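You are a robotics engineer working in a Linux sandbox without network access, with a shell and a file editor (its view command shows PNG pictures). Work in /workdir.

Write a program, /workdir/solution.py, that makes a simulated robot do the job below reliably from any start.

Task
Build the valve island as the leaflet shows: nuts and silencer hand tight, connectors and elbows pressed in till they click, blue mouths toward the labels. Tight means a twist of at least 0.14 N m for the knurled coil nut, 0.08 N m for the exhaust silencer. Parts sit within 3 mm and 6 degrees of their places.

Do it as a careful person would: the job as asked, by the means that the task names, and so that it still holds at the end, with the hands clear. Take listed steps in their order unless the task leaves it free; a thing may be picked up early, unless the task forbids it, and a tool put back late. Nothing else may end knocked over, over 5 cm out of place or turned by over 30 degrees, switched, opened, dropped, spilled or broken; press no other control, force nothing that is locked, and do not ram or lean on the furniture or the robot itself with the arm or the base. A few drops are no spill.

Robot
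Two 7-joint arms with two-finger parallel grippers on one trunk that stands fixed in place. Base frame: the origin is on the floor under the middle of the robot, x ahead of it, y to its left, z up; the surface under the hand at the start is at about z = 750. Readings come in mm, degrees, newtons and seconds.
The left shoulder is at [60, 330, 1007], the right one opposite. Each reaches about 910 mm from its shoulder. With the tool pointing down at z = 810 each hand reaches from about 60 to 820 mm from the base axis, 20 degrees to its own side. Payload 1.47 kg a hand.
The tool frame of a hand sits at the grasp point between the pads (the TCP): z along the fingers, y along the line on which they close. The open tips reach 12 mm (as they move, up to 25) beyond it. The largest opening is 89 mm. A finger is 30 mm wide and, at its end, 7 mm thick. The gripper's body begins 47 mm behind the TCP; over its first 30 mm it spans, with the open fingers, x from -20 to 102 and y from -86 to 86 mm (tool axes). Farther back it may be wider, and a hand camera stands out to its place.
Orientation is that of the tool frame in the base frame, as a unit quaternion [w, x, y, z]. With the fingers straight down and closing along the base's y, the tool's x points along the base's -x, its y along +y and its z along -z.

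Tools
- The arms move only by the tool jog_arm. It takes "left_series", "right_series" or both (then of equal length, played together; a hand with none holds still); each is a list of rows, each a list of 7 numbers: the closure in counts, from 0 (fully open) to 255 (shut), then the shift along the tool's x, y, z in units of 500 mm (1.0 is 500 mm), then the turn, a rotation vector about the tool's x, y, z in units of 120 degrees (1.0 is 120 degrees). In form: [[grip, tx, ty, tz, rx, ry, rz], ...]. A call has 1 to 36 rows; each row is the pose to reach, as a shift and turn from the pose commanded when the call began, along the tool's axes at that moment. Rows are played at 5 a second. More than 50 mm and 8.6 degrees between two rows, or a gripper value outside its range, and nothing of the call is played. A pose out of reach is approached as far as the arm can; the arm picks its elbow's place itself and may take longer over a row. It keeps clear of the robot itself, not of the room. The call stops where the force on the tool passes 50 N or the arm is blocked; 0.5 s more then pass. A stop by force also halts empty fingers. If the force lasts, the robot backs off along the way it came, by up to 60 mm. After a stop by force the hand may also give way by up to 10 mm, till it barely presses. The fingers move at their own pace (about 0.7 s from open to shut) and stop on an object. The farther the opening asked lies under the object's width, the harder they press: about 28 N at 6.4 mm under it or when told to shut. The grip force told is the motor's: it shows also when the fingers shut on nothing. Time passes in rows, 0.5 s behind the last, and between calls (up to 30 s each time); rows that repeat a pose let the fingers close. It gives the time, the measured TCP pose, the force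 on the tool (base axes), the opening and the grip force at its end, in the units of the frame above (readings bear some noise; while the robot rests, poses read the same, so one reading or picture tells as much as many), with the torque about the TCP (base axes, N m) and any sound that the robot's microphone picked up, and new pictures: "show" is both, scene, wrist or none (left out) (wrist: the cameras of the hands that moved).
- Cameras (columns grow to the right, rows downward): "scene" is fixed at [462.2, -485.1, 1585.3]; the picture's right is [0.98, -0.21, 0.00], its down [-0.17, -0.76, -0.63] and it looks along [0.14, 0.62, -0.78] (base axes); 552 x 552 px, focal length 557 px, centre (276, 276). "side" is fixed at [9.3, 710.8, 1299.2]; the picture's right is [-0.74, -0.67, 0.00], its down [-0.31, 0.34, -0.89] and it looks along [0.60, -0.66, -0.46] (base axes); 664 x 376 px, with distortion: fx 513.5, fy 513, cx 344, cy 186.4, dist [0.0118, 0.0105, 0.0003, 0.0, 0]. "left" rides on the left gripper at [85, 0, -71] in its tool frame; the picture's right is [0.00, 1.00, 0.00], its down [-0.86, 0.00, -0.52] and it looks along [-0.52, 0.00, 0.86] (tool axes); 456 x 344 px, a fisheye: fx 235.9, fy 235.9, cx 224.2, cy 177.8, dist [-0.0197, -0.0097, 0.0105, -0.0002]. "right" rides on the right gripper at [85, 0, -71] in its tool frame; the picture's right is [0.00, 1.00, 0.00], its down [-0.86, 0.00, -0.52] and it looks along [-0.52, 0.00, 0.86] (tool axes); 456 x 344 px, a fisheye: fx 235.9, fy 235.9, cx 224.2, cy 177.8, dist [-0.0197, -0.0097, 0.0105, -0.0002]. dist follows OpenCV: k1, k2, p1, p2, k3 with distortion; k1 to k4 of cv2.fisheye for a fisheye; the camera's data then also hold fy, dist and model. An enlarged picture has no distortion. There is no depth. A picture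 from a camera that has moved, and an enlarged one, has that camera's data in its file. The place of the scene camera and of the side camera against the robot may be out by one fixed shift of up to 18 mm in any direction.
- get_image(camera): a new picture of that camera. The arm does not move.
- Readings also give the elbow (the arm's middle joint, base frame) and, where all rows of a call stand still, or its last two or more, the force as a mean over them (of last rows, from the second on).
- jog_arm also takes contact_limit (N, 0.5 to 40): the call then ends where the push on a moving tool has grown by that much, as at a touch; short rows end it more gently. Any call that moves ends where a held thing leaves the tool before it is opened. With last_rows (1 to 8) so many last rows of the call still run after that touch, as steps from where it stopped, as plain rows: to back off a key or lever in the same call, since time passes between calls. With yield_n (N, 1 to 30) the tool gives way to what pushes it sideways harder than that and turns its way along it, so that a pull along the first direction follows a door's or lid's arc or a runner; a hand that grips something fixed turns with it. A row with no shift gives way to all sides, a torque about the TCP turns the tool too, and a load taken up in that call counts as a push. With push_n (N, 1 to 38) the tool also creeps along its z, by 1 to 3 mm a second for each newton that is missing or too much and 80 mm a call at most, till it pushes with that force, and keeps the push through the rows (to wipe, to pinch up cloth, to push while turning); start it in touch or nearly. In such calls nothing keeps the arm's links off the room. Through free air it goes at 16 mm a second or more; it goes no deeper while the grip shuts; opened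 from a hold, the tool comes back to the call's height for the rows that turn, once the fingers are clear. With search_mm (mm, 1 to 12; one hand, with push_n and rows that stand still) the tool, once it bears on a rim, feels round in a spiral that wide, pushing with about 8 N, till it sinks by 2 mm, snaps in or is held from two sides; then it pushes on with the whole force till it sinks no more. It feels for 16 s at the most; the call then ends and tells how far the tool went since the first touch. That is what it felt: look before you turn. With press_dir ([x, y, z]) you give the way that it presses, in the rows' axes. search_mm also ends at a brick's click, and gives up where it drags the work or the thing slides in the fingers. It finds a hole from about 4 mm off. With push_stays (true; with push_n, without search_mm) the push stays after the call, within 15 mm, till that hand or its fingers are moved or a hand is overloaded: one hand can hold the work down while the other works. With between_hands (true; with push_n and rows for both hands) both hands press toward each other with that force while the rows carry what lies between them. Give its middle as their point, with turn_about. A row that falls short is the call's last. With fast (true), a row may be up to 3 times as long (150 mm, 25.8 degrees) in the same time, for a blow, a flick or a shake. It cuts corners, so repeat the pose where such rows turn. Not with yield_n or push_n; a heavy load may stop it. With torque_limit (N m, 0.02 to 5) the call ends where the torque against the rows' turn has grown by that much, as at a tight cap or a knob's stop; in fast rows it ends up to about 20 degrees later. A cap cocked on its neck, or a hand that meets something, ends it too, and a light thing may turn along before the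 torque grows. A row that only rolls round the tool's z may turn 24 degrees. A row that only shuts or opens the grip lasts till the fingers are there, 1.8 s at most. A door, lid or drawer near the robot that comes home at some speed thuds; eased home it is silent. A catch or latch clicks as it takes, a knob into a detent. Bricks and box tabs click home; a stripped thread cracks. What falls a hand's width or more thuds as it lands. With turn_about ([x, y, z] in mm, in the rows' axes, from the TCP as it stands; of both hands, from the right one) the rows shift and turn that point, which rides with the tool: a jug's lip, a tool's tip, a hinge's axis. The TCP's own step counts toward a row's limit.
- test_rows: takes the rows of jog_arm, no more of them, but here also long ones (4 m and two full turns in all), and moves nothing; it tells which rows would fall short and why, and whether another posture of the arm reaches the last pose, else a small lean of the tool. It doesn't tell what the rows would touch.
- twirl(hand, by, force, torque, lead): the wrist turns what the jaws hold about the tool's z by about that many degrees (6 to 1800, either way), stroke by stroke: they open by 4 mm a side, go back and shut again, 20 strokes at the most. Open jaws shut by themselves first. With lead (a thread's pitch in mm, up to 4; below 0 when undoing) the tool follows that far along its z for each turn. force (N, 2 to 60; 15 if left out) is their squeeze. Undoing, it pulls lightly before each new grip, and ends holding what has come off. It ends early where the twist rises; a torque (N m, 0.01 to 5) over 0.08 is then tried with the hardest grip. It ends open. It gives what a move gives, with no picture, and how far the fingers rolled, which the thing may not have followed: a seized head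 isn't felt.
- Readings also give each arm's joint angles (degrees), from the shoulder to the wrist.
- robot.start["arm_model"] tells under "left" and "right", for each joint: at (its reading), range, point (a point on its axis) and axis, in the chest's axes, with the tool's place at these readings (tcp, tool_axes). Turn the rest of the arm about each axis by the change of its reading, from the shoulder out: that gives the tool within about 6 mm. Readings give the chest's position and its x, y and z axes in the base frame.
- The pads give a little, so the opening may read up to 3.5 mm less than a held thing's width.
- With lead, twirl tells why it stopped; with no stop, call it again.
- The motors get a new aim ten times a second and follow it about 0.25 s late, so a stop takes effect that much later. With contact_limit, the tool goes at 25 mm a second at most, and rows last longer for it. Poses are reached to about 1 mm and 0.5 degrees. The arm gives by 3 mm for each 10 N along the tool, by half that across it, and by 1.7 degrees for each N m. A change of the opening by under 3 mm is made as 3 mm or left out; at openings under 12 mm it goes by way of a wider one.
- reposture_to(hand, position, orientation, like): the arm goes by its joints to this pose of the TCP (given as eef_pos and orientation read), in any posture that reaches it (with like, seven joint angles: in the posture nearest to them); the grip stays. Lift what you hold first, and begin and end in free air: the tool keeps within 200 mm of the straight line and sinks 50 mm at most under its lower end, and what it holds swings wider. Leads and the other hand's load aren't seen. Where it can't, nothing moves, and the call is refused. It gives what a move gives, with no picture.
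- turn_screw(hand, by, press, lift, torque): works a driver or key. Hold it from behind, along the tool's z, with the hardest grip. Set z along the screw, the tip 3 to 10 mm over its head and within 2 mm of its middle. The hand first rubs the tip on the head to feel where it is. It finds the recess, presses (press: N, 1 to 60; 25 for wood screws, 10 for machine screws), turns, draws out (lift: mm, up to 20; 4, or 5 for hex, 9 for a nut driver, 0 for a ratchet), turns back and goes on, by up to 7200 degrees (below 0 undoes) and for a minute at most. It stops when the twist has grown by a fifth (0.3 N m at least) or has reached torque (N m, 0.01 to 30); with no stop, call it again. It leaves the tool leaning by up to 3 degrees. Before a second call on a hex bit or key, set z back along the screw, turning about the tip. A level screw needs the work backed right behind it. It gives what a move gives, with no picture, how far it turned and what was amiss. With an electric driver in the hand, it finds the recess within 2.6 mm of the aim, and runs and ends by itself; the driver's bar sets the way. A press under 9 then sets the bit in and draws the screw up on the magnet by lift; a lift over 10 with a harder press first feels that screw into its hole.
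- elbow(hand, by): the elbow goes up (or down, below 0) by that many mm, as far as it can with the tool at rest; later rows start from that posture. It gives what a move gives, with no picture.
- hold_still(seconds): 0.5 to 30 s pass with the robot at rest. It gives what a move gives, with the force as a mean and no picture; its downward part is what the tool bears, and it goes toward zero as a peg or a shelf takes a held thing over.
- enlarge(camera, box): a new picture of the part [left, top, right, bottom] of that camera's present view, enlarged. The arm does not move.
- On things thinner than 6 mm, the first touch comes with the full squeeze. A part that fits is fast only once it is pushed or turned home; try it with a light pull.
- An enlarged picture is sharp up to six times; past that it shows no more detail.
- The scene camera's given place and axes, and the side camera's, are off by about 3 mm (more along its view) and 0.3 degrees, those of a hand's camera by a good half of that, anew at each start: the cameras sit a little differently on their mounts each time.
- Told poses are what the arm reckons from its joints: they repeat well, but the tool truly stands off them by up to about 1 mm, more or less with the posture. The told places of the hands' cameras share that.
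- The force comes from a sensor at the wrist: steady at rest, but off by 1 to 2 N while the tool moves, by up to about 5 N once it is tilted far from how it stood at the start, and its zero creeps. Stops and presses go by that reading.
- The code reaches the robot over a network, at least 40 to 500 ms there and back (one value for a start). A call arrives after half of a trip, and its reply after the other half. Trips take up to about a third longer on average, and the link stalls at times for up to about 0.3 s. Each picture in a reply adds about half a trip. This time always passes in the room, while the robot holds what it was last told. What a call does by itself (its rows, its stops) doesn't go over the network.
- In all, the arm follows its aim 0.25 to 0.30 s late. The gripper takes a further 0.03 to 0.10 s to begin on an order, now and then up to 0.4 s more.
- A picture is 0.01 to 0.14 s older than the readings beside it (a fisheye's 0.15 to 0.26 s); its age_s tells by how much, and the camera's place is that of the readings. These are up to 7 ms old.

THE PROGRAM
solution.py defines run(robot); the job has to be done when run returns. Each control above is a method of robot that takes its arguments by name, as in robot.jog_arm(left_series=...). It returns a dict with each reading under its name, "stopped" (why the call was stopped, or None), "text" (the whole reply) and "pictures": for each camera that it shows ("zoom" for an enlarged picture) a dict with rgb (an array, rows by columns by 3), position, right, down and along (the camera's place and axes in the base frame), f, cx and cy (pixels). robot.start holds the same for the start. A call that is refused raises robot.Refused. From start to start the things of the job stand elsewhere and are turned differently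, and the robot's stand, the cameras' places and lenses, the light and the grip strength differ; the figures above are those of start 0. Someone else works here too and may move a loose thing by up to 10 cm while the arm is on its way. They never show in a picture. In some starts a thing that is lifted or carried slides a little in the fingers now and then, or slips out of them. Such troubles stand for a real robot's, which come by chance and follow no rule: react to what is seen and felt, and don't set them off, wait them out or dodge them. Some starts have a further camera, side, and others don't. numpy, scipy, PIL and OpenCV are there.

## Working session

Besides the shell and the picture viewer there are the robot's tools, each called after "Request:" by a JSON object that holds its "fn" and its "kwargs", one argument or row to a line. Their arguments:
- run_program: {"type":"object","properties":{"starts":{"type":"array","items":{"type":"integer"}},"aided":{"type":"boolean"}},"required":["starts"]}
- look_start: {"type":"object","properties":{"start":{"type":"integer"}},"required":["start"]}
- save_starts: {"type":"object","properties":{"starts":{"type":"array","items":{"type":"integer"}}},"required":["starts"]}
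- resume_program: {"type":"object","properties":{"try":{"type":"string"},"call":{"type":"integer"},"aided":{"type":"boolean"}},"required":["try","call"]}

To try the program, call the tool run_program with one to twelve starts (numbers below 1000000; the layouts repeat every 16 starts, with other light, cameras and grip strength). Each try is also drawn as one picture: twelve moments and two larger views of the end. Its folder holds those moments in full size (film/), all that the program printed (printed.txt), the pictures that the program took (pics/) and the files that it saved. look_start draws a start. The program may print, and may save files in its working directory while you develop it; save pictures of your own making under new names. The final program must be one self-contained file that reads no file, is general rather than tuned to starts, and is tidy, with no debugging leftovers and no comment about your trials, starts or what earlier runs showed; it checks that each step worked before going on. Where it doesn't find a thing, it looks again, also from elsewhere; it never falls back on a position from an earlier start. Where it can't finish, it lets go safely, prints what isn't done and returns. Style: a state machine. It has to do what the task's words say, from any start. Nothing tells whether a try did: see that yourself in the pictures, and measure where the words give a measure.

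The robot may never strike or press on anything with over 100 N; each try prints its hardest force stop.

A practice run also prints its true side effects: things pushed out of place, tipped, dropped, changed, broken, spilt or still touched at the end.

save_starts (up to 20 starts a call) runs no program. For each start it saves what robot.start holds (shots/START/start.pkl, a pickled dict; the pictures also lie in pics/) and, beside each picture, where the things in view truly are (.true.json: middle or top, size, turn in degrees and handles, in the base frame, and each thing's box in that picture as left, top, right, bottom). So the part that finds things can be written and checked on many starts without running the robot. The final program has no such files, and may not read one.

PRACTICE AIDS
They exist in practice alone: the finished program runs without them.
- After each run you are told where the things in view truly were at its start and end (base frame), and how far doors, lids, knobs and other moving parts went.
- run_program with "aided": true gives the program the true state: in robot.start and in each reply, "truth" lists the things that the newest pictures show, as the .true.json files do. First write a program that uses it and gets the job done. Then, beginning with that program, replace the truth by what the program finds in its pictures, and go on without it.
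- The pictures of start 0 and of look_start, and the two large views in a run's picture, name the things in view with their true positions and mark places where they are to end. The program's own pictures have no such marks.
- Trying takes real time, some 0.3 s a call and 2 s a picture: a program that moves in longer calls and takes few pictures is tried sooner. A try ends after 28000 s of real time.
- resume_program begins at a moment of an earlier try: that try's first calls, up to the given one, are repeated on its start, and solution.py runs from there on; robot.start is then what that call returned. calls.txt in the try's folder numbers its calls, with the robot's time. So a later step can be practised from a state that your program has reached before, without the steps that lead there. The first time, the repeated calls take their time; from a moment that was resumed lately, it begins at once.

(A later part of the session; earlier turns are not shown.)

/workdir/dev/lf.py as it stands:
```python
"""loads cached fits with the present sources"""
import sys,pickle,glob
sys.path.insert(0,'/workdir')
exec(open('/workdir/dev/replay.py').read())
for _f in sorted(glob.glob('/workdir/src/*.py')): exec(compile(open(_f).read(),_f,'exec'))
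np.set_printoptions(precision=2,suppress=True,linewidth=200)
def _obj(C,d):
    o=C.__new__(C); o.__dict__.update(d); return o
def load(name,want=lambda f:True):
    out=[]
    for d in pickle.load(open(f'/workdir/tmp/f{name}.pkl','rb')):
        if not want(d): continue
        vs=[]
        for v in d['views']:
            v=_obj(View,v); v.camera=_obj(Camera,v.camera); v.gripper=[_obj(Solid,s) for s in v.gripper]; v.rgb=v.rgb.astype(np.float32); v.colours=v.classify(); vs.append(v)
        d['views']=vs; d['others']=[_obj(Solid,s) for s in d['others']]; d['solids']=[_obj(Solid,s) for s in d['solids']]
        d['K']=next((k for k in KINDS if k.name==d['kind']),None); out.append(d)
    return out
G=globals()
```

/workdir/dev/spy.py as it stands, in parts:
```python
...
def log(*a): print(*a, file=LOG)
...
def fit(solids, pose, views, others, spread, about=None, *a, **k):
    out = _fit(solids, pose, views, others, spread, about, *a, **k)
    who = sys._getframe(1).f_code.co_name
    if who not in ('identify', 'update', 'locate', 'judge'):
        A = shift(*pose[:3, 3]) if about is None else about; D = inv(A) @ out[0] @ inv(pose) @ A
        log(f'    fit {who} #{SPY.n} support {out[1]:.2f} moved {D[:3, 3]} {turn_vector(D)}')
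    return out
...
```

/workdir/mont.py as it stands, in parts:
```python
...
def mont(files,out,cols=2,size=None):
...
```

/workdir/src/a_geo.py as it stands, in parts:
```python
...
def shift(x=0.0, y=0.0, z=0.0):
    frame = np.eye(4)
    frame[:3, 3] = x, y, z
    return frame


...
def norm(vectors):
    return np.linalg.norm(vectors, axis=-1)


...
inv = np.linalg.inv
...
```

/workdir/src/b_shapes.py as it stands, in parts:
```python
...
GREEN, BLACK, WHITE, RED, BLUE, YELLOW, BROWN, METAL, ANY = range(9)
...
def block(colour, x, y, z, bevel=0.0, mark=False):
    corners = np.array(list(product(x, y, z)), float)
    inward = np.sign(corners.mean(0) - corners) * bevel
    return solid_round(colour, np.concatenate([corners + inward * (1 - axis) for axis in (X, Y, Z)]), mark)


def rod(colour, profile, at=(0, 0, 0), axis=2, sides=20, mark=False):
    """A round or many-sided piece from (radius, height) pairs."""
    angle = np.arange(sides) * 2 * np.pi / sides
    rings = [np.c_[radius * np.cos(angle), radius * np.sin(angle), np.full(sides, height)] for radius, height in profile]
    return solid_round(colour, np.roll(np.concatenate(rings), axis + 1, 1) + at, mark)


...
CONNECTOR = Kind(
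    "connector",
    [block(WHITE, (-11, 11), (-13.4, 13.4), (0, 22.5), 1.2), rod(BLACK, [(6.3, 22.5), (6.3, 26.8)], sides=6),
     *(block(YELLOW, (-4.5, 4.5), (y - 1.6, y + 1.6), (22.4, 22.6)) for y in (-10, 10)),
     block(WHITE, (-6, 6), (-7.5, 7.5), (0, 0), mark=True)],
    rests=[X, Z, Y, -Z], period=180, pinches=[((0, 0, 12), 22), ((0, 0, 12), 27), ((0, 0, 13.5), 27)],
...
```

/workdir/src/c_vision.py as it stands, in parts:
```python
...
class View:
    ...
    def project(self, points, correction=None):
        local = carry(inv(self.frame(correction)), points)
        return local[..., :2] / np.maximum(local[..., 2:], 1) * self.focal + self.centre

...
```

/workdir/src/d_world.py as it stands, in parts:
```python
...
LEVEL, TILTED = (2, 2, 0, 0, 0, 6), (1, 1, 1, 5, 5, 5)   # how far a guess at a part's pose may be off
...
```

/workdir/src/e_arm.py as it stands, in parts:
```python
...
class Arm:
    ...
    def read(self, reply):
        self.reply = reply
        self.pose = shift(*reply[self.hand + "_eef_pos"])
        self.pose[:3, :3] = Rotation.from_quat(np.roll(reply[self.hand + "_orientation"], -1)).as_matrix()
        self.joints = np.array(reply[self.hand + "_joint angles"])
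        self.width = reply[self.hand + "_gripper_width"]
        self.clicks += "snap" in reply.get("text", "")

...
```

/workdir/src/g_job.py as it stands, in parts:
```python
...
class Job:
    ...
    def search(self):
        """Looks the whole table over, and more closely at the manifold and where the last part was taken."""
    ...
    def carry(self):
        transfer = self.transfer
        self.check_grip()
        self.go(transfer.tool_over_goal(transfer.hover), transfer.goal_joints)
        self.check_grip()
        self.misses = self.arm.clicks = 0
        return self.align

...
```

View /workdir/tmp/m.png

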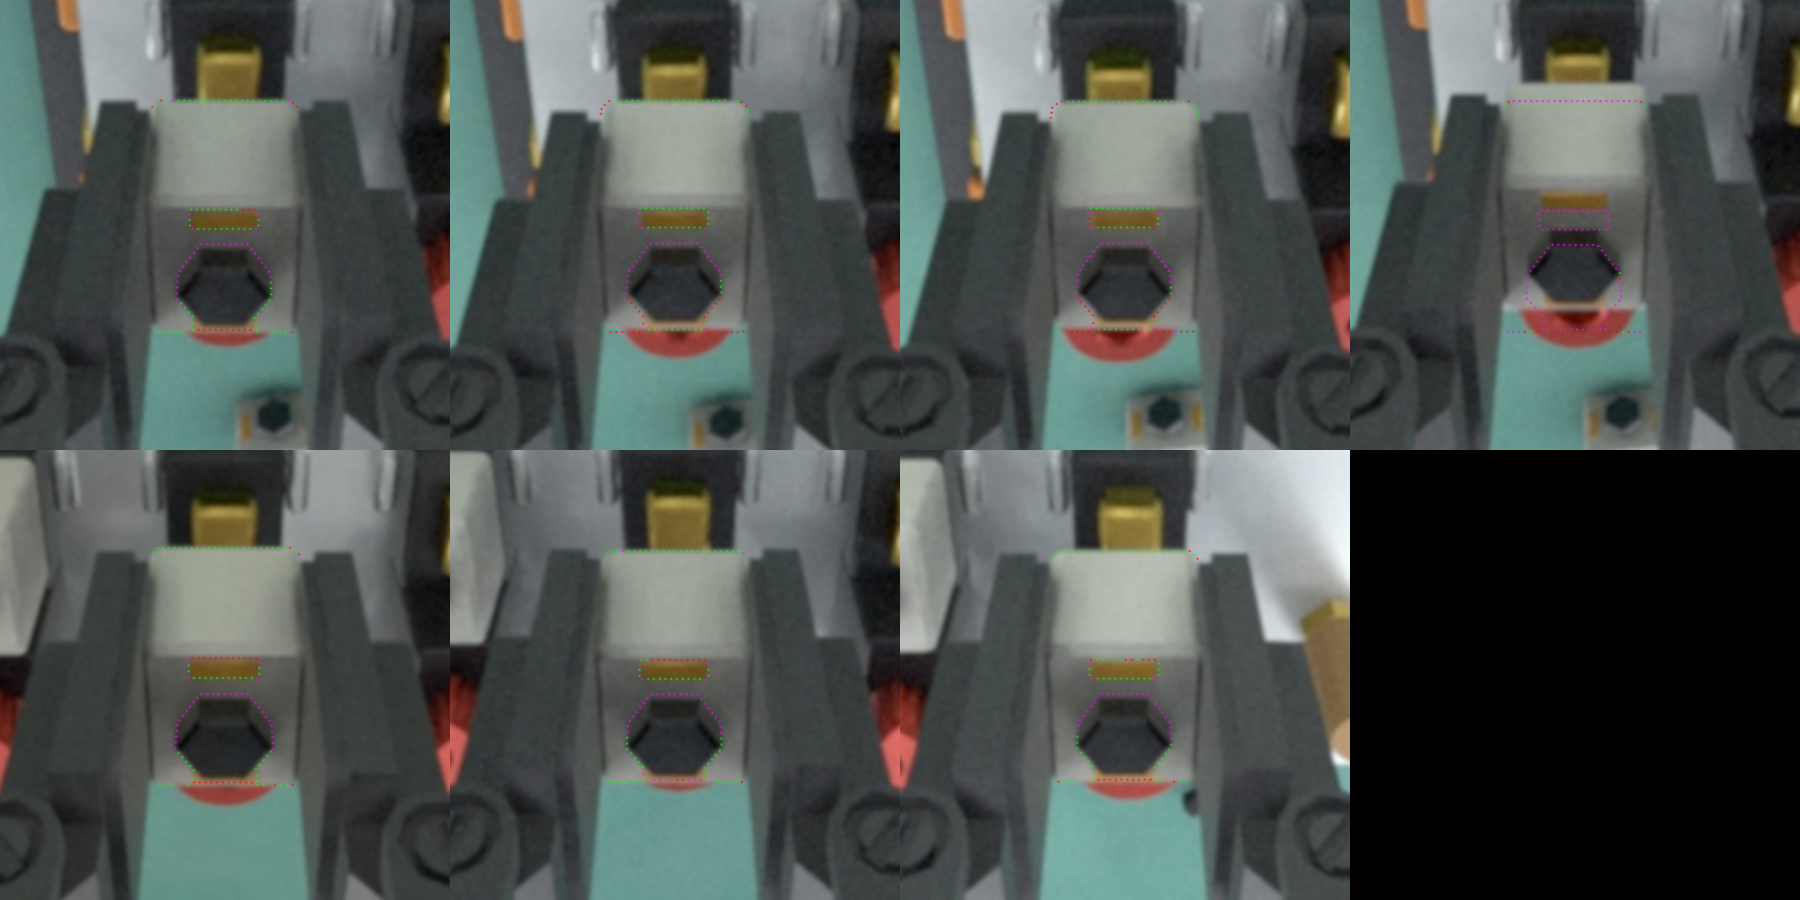

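```bash
cd /workdir && (python3 dev/cache.py 039_start116 & python3 dev/cache.py 039_start124; wait) 2>&1 | tail -2; for r in 036_start13 036_start2 037_start103 037_start107 037_start105 039_start116 039_start121 039_start124; do echo $r; python3 - $r <<'E'
import re,sys
L=open(f'/workdir/runs/{sys.argv[1]}/log.txt').read().split('\n'); kind=None; st=None; out=''
for l in L:
    if l and l[0]!=' ': st=l.split()[0]
    if l.startswith('grasp'): w=l.split(); kind=w[4]; hand=w[3][0]; place=re.search(r'-> (\w+)',l)[1]
    if kind=='connector' and place=='seat':
        l=re.sub(r'\[\s+','[',l)
        if st=='align' and 'TRUTH' in l:
            t=eval(re.search(r'TRUTH (\[.*?\])',l)[1]); e=list(map(float,re.search(r'vs \[(.*?)\]',l)[1].split())); out+=f'\n   {hand} err {[round(a-b,1) for a,b in zip(e,t)]} {hold}'
        if 'fit measure_hold' in l: hold=re.sub(r'\s+',' ',l.split('support')[1])
        if l.startswith('    height'): out+=f' | {st} '+re.sub(r'\s+',' ',l[11:])
print(out[1:])
E
done
```

```text
The valve island is built.
424
036_start13
   r err [1.2, 1.1, -0.3]  0.61 moved [0.6 -0.3 -0.1] [-0. -0. -0.1] | lower 5.9 off [0.9 -0.1] | press -0.1 off [1.4 0.2]
   r err [0.4, 0.0, -0.1]  0.61 moved [0.1 0.1 -0.1] [-0. -0. -0.1] | lower 6.0 off [0.7 -0.1] | press -0.1 off [0.8 0.1]
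   r err [1.2, 0.5, -0.1]  0.57 moved [0.4 -0. -0. ] [0. -0. -0.1] | lower 4.9 off [0.9 0.1] | press -0.2 off [0.9 0.1]
   l err [1.6, -0.2, 1.0]  0.61 moved [0.9 -0. 2.5] [0. 0. 0.] | lower 6.2 off [1.1 -0.1] | press 0.5 off [1.5 0.1]
036_start2
   l err [0.9, -0.2, 0.5]  0.61 moved [0.6 -0. 0. ] [-0. 0. -0.] | lower 5.2 off [0.9 -0.4] | press -0.3 off [1.6 -0.2]
   l err [0.4, -0.7, 0.3]  0.68 moved [0.5 -0.2 -0.1] [-0. 0. -0.] | lower 5.1 off [0.9 -0.2] | press 0.2 off [0.7 -0.3]
   r err [1.8, 0.2, -0.4]  0.57 moved [-0.1 0.1 -0.1] [0. 0. -0.1] | lower 5.0 off [0.6 -0. ] | press -0.6 off [1.5 0.3]
   r err [2.2, 0.0, -0.2]  0.64 moved [0.5 0.4 -0.1] [0. 0. -0.1] | lower 5.7 off [0.8 -0.1] | press -0.0 off [0.7 0.1]
037_start103
   r err [1.6, -1.4, -0.3]  0.62 moved [0.6 0.1 -0.1] [-0. 0. -0.1] | lower 5.7 off [0.7 0.1] | press 0.0 off [1. 0.2]
   r err [0.8, -1.2, -0.2]  0.65 moved [0.5 0.2 -0. ] [-0. -0. -0.] | lower 5.7 off [1.1 0.1] | press 0.1 off [1. 0.2]
   r err [1.0, -1.1, 0.5]  0.66 moved [0.7 0.4 0. ] [-0. -0. -0.1] | lower 6.1 off [1. -0.2] | press 0.2 off [1.2 -0.1]
   r err [1.6, -0.4, -0.2]  0.65 moved [0.9 0. 0. ] [0. -0. -0.] | lower 4.8 off [1.1 0.3] | press -0.3 off [1.1 -0.1]
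037_start107
   r err [0.9, -0.2, 0.4]  0.70 moved [-0.1 0.3 -0.1] [0. -0. -0.1] | lower 6.3 off [0.6 0.2] | press 0.2 off [1.1 0.1]
   r err [1.4, 0.1, 0.2]  0.73 moved [0.8 0. -0.2] [0. 0. -0.] | lower 4.9 off [0.4 0. ] | press -0.1 off [0.8 -0.1]
   r err [0.8, 0.3, -0.3]  0.71 moved [0.5 0.3 -0. ] [-0. -0. -0.] | lower 6.1 off [0.8 -0.1] | press 0.1 off [1.3 -0.1]
   r err [1.3, 0.6, 0.3]  0.68 moved [0.1 0.3 -0.1] [-0. -0. -0.1] | lower 6.0 off [0.8 -0.1] | press 0.6 off [1. 0.1]
037_start105
   r err [1.7, -0.7, -0.6]  0.61 moved [0.5 -0. -0. ] [0. 0. -0.1] | lower 5.8 off [0.9 -0.3] | press -0.2 off [1. -0.2]
   r err [1.4, 0.3, 0.0]  0.62 moved [1. -0.1 -0. ] [-0. -0. 0.] | lower 4.8 off [1.2 0.2] | press -0.3 off [1.3 0.3]
   r err [1.8, -0.3, 0.0]  0.66 moved [0.9 -0.3 -0. ] [0. 0. 0.1] | lower 4.6 off [1.1 0.2] | press -0.5 off [1.5 0.2]
039_start116
   l err [0.5, -0.4, 0.0]  0.60 moved [0.2 -0. 0.1] [0. 0. -0.1] | lower 5.3 off [0.9 0.2] | press 0.4 off [1.1 0.1]
   l err [0.6, -0.1, -0.3]  0.66 moved [0.7 -0.1 -0. ] [0. 0. 0.] | lower 6.5 off [0.9 0.1] | press 0.7 off [1.1 0.3]
   r err [1.4, 0.5, 0.3]  0.63 moved [0.6 0. 0. ] [0. -0. 0.1] | lower 5.5 off [1.1 0. ] | press 0.4 off [1.4 0.4]
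   r err [1.5, -0.1, -0.5]  0.63 moved [1.1 0.2 0.1] [-0. 0. -0.1] | lower 5.5 off [1.1 0.2] | press -0.0 off [1. 0.2]
039_start121
   r err [1.5, -0.3, -0.2]  0.61 moved [0.9 -0.1 0. ] [0. 0. -0.] | lower 8.6 off [1.2 -0.2] | feel 8.9 off [1.4 0.2]
   r err [2.7, 0.2, 1.7]  0.62 moved [1.5 0. 0.3] [-0. 0. -0.1] | lower 7.3 off [1.7 -0. ] | feel 8.5 off [4.1 0.3]
   r err [3.0, 0.4, 2.1]  0.60 moved [-0.1 0.1 0.2] [-0. 0. -0.] | lower 10.1 off [0.1 1.3] | feel 9.8 off [0.6 1.3]
   r err [0.6, -0.2, 2.8]  0.60 moved [-0.1 0.1 0.2] [-0. 0. -0.] | lower -0.0 off [0.8 -0.1]
   r err [1.7, -0.3, 0.8]  0.12 moved [0.3 -0.1 0. ] [0. -0. 0.] | lower 6.4 off [1.6 -0.1] | press 0.8 off [2. 0.2]
   l err [1.0, 0.4, 0.1]  0.64 moved [0.9 -0.1 -0. ] [0. -0. 0.] | lower 5.6 off [0.9 0. ] | press 0.5 off [2. -0.5]
   r err [1.7, 0.2, 0.2]  0.60 moved [0.7 0.1 0. ] [-0. -0. -0.] | lower 5.3 off [1. 0.1] | press 0.1 off [1.1 -0. ]
   r err [1.5, -0.5, 0.5]  0.66 moved [1.3 -0. -0.1] [0. 0. -0.] | lower 5.6 off [1. -0.1] | press 0.2 off [1.1 -0. ]
039_start124
   l err [0.9, -1.1, 0.6]  0.68 moved [0.5 0.5 0.1] [0. -0. -0.1] | lower 5.7 off [1. -0.2] | press -0.1 off [2.1 -0.3]
   l err [1.5, -0.7, 0.5]  0.68 moved [0.8 0.3 2.2] [-0. -0. -0.] | lower 6.6 off [1.1 -0.1] | press 0.4 off [1.4 -0. ]
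   l err [1.2, -0.5, -0.1]  0.70 moved [0.4 0.4 -0. ] [0. 0. -0.1] | lower 6.1 off [0.9 -0.2] | press 0.3 off [0.8 -0.3]
   l err [1.1, -0.6, -0.2]  0.68 moved [0.8 0.2 0. ] [0. -0. -0.2] | lower 6.0 off [0.7 -0. ] | press 0.3 off [1.6 -0.1]
```

```bash
cd /workdir && cat > tmp/t23.py <<'E'
exec(open('/workdir/dev/lf.py').read())
from scipy.optimize import least_squares
cv2.setNumThreads(1)
F=[]
for r in ('039_start116','039_start124','039_start121'):
    F+=load(r,lambda d:d['kind']=='connector' and d['who'] in('measure_hold','sits_well','loose') and d['out'][1]>.55 and not (r=='039_start121' and 840<d['n']<900))
def model(p):
    hx,hy,top,bev,cr,ct,wy,wh,ww=p
    return [block(WHITE,(-hx,hx),(-hy,hy),(0,top),bev),rod(BLACK,[(cr,top),(cr,ct)],sides=6),*(block(YELLOW,(-ww,ww),(y-wh,y+wh),(top-.1,top+.1)) for y in(-wy,wy)),block(WHITE,(-6,6),(-7.5,7.5),(0,0),mark=True)]
p0=np.array([11,13.4,22.5,1.2,6.3,26.8,10,1.6,4.5])
def score(p,show=False):
    S=model(p); out={}
    for d in F:
        if d['who']=='loose':
            if abs(d['pose'][2,2])<.9: key='lying'
            else: key='standing'
            pose,s=fit(S,d['pose'],d['views'],d['others'],LEVEL,shift(*carry(d['pose'],CONNECTOR.middle)))
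            e=(d['views'][0].eye-pose[:3,3])*(1,1,0); mv=(pose-d['pose'])[:3,3]@e/norm(e),0
        elif d['who']=='measure_hold':
            key='hold'; pose,s=fit(S,d['pose'],d['views'],d['others'],d['spread'],d['about'],(2.5,1.5,1)); D=inv(d['about'])@pose@inv(d['pose'])@d['about']; mv=D[0,3],D[2,3]
        else:
            key='sits%d'%len(d['views']); pose,s=fit(S,d['pose'],d['views'],d['others'],(1,1,2,.5,.5,3)); D=inv(d['pose'])@pose; mv=D[1,3],D[2,3]
        out.setdefault(key,[]).append((s,*mv))
    print(p,{k:np.mean(v,0).round(2).tolist() for k,v in out.items()},flush=True)
if __name__=='__main__':
    score(p0)
    for k,dv in [(2,-.5),(5,-.5),(3,-.6),(3,.6),(1,.3),(4,-.4),(6,-.3),(6,.3),(7,-.2)][int(sys.argv[1])::2]:
        p=p0.copy(); p[k]+=dv; score(p)
E
python3 tmp/t23.py 0 > tmp/a.txt & python3 tmp/t23.py 1 > tmp/b.txt; wait; cat tmp/a.txt tmp/b.txt
```

```text
[11.  13.4 22.5  1.2  6.3 26.8 10.   1.6  4.5] {'lying': [0.85, 0.0, 0.0], 'standing': [0.95, 0.0, 0.0], 'hold': [0.65, 0.74, 0.21], 'sits1': [0.89, 0.51, 0.03], 'sits3': [0.84, -0.04, 0.23]}
[11.  13.4 22.5  1.2  6.3 26.3 10.   1.6  4.5] {'lying': [0.83, 0.03, 0.0], 'standing': [0.95, -0.03, 0.0], 'hold': [0.65, 0.8, 0.07], 'sits1': [0.89, 0.67, 0.31], 'sits3': [0.85, -0.04, 0.31]}
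[11.  13.4 22.5  1.8  6.3 26.8 10.   1.6  4.5] {'lying': [0.8, 0.21, 0.0], 'standing': [0.9, -0.03, 0.0], 'hold': [0.57, 1.31, -0.1], 'sits1': [0.84, 1.07, 0.85], 'sits3': [0.85, -0.07, 0.53]}
[11.  13.4 22.5  1.2  5.9 26.8 10.   1.6  4.5] {'lying': [0.84, -0.01, 0.0], 'standing': [0.95, 0.02, 0.0], 'hold': [0.66, 0.8, 0.07], 'sits1': [0.88, 0.68, 0.34], 'sits3': [0.84, -0.04, 0.25]}
[11.  13.4 22.5  1.2  6.3 26.8 10.3  1.6  4.5] {'lying': [0.84, -0.0, 0.0], 'standing': [0.95, -0.06, 0.0], 'hold': [0.65, 0.76, 0.11], 'sits1': [0.88, 0.49, -0.06], 'sits3': [0.84, -0.04, 0.19]}
```

```bash
cd /workdir && cat tmp/b.txt; free -m | head -2; cat > tmp/t24.py <<'E'
exec(open('/workdir/tmp/t23.py').read().split("if __name__")[0])
for ch in ({2:22},{3:.6},{3:.3},{1:13.6},{3:.6,1:13.5},{3:.6,2:22.2},{3:.5,2:22.2,5:27},{3:.6,1:13.3,2:22.3},{3:.6,4:6.0},{3:.6,4:6,2:22.2,7:1.5}):
    p=p0.copy()
    for k,v in ch.items(): p[k]=v
    score(p)
E
python3 tmp/t24.py
```

```text
[11.  13.4 22.5  1.2  6.3 26.8 10.   1.6  4.5] {'lying': [0.85, 0.0, 0.0], 'standing': [0.95, 0.0, 0.0], 'hold': [0.65, 0.74, 0.21], 'sits1': [0.89, 0.51, 0.03], 'sits3': [0.84, -0.04, 0.23]}
[11.  13.4 22.5  1.2  6.3 26.3 10.   1.6  4.5] {'lying': [0.83, 0.03, 0.0], 'standing': [0.95, -0.03, 0.0], 'hold': [0.65, 0.8, 0.07], 'sits1': [0.89, 0.67, 0.31], 'sits3': [0.85, -0.04, 0.31]}
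[11.  13.4 22.5  1.8  6.3 26.8 10.   1.6  4.5] {'lying': [0.8, 0.21, 0.0], 'standing': [0.9, -0.03, 0.0], 'hold': [0.57, 1.31, -0.1], 'sits1': [0.84, 1.07, 0.85], 'sits3': [0.85, -0.07, 0.53]}
[11.  13.4 22.5  1.2  5.9 26.8 10.   1.6  4.5] {'lying': [0.84, -0.01, 0.0], 'standing': [0.95, 0.02, 0.0], 'hold': [0.66, 0.8, 0.07], 'sits1': [0.88, 0.68, 0.34], 'sits3': [0.84, -0.04, 0.25]}
[11.  13.4 22.5  1.2  6.3 26.8 10.3  1.6  4.5] {'lying': [0.84, -0.0, 0.0], 'standing': [0.95, -0.06, 0.0], 'hold': [0.65, 0.76, 0.11], 'sits1': [0.88, 0.49, -0.06], 'sits3': [0.84, -0.04, 0.19]}
               total        used        free      shared  buff/cache   available
Mem:            3984         378        3628          13         201        3606
[11.  13.4 22.   1.2  6.3 26.8 10.   1.6  4.5] {'lying': [0.84, 0.28, 0.0], 'standing': [0.95, -0.24, 0.0], 'hold': [0.62, 0.82, -0.03], 'sits1': [0.89, 0.6, 0.56], 'sits3': [0.84, -0.04, 0.65]}
[11.  13.4 22.5  0.6  6.3 26.8 10.   1.6  4.5] {'lying': [0.78, 0.19, 0.0], 'standing': [0.94, -0.02, 0.0], 'hold': [0.63, -0.29, 1.12], 'sits1': [0.89, -0.37, -1.41], 'sits3': [0.84, -0.03, -0.05]}
[11.  13.4 22.5  0.3  6.3 26.8 10.   1.6  4.5] {'lying': [0.75, 0.32, 0.0], 'standing': [0.89, -0.09, 0.0], 'hold': [0.6, -0.51, 1.21], 'sits1': [0.86, -0.37, -1.75], 'sits3': [0.83, -0.01, -0.17]}
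[11.  13.6 22.5  1.2  6.3 26.8 10.   1.6  4.5] {'lying': [0.84, -0.03, 0.0], 'standing': [0.95, -0.01, 0.0], 'hold': [0.64, 0.42, 0.45], 'sits1': [0.89, 0.13, -0.53], 'sits3': [0.84, -0.02, -0.05]}
[11.  13.5 22.5  0.6  6.3 26.8 10.   1.6  4.5] {'lying': [0.76, 0.15, 0.0], 'standing': [0.93, -0.07, 0.0], 'hold': [0.63, -0.55, 1.35], 'sits1': [0.89, -0.55, -1.67], 'sits3': [0.83, -0.02, -0.17]}
[11.  13.4 22.2  0.6  6.3 26.8 10.   1.6  4.5] {'lying': [0.81, 0.27, 0.0], 'standing': [0.94, -0.09, 0.0], 'hold': [0.63, 0.06, 0.64], 'sits1': [0.89, -0.19, -1.03], 'sits3': [0.84, -0.03, 0.2]}
[11.  13.4 22.2  0.5  6.3 27.  10.   1.6  4.5] {'lying': [0.78, 0.33, 0.0], 'standing': [0.94, -0.09, 0.0], 'hold': [0.62, -0.23, 0.93], 'sits1': [0.89, -0.42, -1.4], 'sits3': [0.84, -0.03, 0.11]}
[11.  13.3 22.3  0.6  6.3 26.8 10.   1.6  4.5] {'lying': [0.8, 0.3, 0.0], 'standing': [0.95, -0.04, 0.0], 'hold': [0.63, 0.18, 0.61], 'sits1': [0.89, -0.02, -0.83], 'sits3': [0.84, -0.04, 0.24]}
[11.  13.4 22.5  0.6  6.  26.8 10.   1.6  4.5] {'lying': [0.78, 0.12, 0.0], 'standing': [0.94, -0.01, 0.0], 'hold': [0.64, 0.09, 0.66], 'sits1': [0.88, -0.32, -1.31], 'sits3': [0.84, -0.03, -0.05]}
[11.  13.4 22.2  0.6  6.  26.8 10.   1.5  4.5] {'lying': [0.81, 0.23, 0.0], 'standing': [0.94, -0.1, 0.0], 'hold': [0.65, 0.19, 0.43], 'sits1': [0.88, -0.08, -0.81], 'sits3': [0.84, -0.04, 0.21]}
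```

```bash
cd /workdir && cat > tmp/t25.py <<'E'
exec(open('/workdir/dev/lf.py').read())
ims=[]
for r,ix in (('039_start116',(0,2)),('039_start124',(2,))):
  F=load(r,lambda d:d['who']=='measure_hold' and d['kind']=='connector')
  for i in ix:
    d=F[i]; v=d['views'][0]; K=CONNECTOR
    pose=d['about']@shift(-1.05)@inv(d['about'])@d['out'][0]
    im=cv2.resize(np.uint8(np.clip((v.rgb/255)**0.7*255,0,255))[...,::-1],None,fx=5,fy=5,interpolation=cv2.INTER_CUBIC)
    def line(a,b,c): cv2.line(im,*[tuple(((v.project(carry(pose,q))+.5)*5-.5).round().astype(int).tolist()) for q in (a,b)],c,1,cv2.LINE_AA)
    for y in(-13.4,13.4):
        for z in(0,22.5): line((-11,y,z),(11,y,z),(255,0,255))
    for y in (-11.6,-8.4,8.4,11.6): line((-4.5,y,22.5),(4.5,y,22.5),(0,0,255))
    h=[(6.3*np.cos(a),6.3*np.sin(a)) for a in np.radians(np.arange(0,361,60))]
    for z in(22.5,26.8):
        for a,b in zip(h,h[1:]): line((*a,z),(*b,z),(0,255,0))
    c=(v.project(carry(pose,K.middle))+.5)*5
    ims.append(cv2.getRectSubPix(im,(760,760),tuple(map(float,c))))
mont(ims,'/workdir/tmp/m.png',3,640)
E
python3 tmp/t25.py
```

```text
(no output)
```

View /workdir/tmp/m.png

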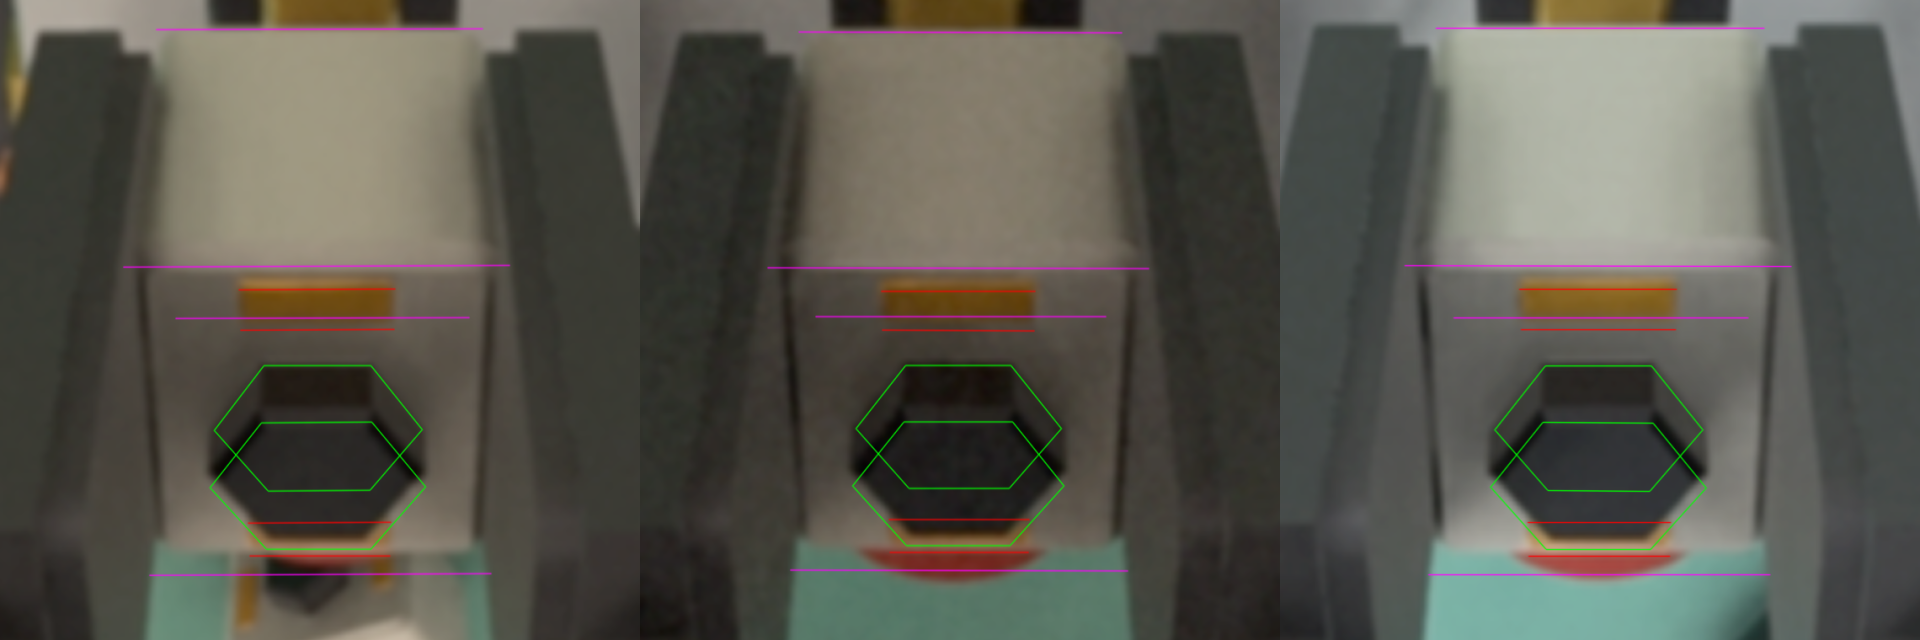

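```bash
cd /workdir && cat > tmp/t24.py <<'E'
exec(open('/workdir/tmp/t23.py').read().split("if __name__")[0])
def model(p):
    hy,top,bev,foot,cr,cm,ct,cc,wy=p
    return [block(WHITE,(-11,11),(-hy,hy),(0,top),bev),block(WHITE,(-10.2,10.2),(-hy,hy),(0,3),foot),rod(BLACK,[(cr,top),(6.3,cm),(cc,ct)],sides=6),*(block(YELLOW,(-4.5,4.5),(y-1.6,y+1.6),(top-.1,top+.1)) for y in(-wy,wy)),block(WHITE,(-6,6),(-7.5,7.5),(0,0),mark=True)]
p0=np.array([13.4,22,1.2,.2,6,26,27,5.2,10])
for ch in ({},{3:.6},{2:1.5},{1:21.7},{0:13.5,2:1.5},{7:4.6},{4:5.4},{5:25.5,7:4.8},{8:10.2},{1:21.8,2:1.4,3:.4,4:5.6,5:25.7,7:4.8}):
    p=p0.copy()
    for k,v in ch.items(): p[k]=v
    score(p)
E
python3 tmp/t24.py
```

```text
[13.4 22.   1.2  0.2  6.  26.  27.   5.2 10. ] {'lying': [0.86, 0.14, 0.0], 'standing': [0.95, -0.28, 0.0], 'hold': [0.65, 0.07, 0.16], 'sits1': [0.88, 0.26, 0.37], 'sits3': [0.84, -0.16, 0.53]}
[13.4 22.   1.2  0.6  6.  26.  27.   5.2 10. ] {'lying': [0.84, 0.18, 0.0], 'standing': [0.95, -0.21, 0.0], 'hold': [0.68, 0.62, -0.1], 'sits1': [0.89, 0.8, 0.9], 'sits3': [0.83, -0.14, 0.54]}
[13.4 22.   1.5  0.2  6.  26.  27.   5.2 10. ] {'lying': [0.84, 0.15, 0.0], 'standing': [0.95, -0.34, 0.0], 'hold': [0.65, 0.1, 0.09], 'sits1': [0.87, 0.44, 0.76], 'sits3': [0.84, -0.18, 0.65]}
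[13.4 21.7  1.2  0.2  6.  26.  27.   5.2 10. ] {'lying': [0.84, 0.21, 0.0], 'standing': [0.94, -0.39, 0.0], 'hold': [0.63, 0.12, 0.03], 'sits1': [0.88, 0.39, 0.71], 'sits3': [0.84, -0.16, 0.77]}
[13.5 22.   1.5  0.2  6.  26.  27.   5.2 10. ] {'lying': [0.84, 0.03, 0.0], 'standing': [0.95, -0.39, 0.0], 'hold': [0.63, -0.02, 0.17], 'sits1': [0.88, 0.21, 0.49], 'sits3': [0.84, -0.11, 0.57]}
[13.4 22.   1.2  0.2  6.  26.  27.   4.6 10. ] {'lying': [0.86, 0.14, 0.0], 'standing': [0.95, -0.28, 0.0], 'hold': [0.65, 0.08, 0.15], 'sits1': [0.88, 0.26, 0.37], 'sits3': [0.84, -0.16, 0.53]}
[13.4 22.   1.2  0.2  5.4 26.  27.   5.2 10. ] {'lying': [0.85, 0.0, 0.0], 'standing': [0.94, -0.29, 0.0], 'hold': [0.65, 0.08, 0.16], 'sits1': [0.89, 0.24, 0.35], 'sits3': [0.84, -0.17, 0.38]}
[13.4 22.   1.2  0.2  6.  25.5 27.   4.8 10. ] {'lying': [0.84, 0.12, 0.0], 'standing': [0.94, -0.29, 0.0], 'hold': [0.65, 0.13, 0.07], 'sits1': [0.88, 0.32, 0.49], 'sits3': [0.84, -0.18, 0.62]}
[13.4 22.   1.2  0.2  6.  26.  27.   5.2 10.2] {'lying': [0.86, 0.13, 0.0], 'standing': [0.95, -0.31, 0.0], 'hold': [0.65, 0.07, 0.13], 'sits1': [0.88, 0.2, 0.22], 'sits3': [0.84, -0.11, 0.54]}
[13.4 21.8  1.4  0.4  5.6 25.7 27.   4.8 10. ] {'lying': [0.8, -0.06, 0.0], 'standing': [0.94, -0.28, 0.0], 'hold': [0.64, 0.36, -0.16], 'sits1': [0.9, 0.67, 1.09], 'sits3': [0.84, -0.16, 0.68]}
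```

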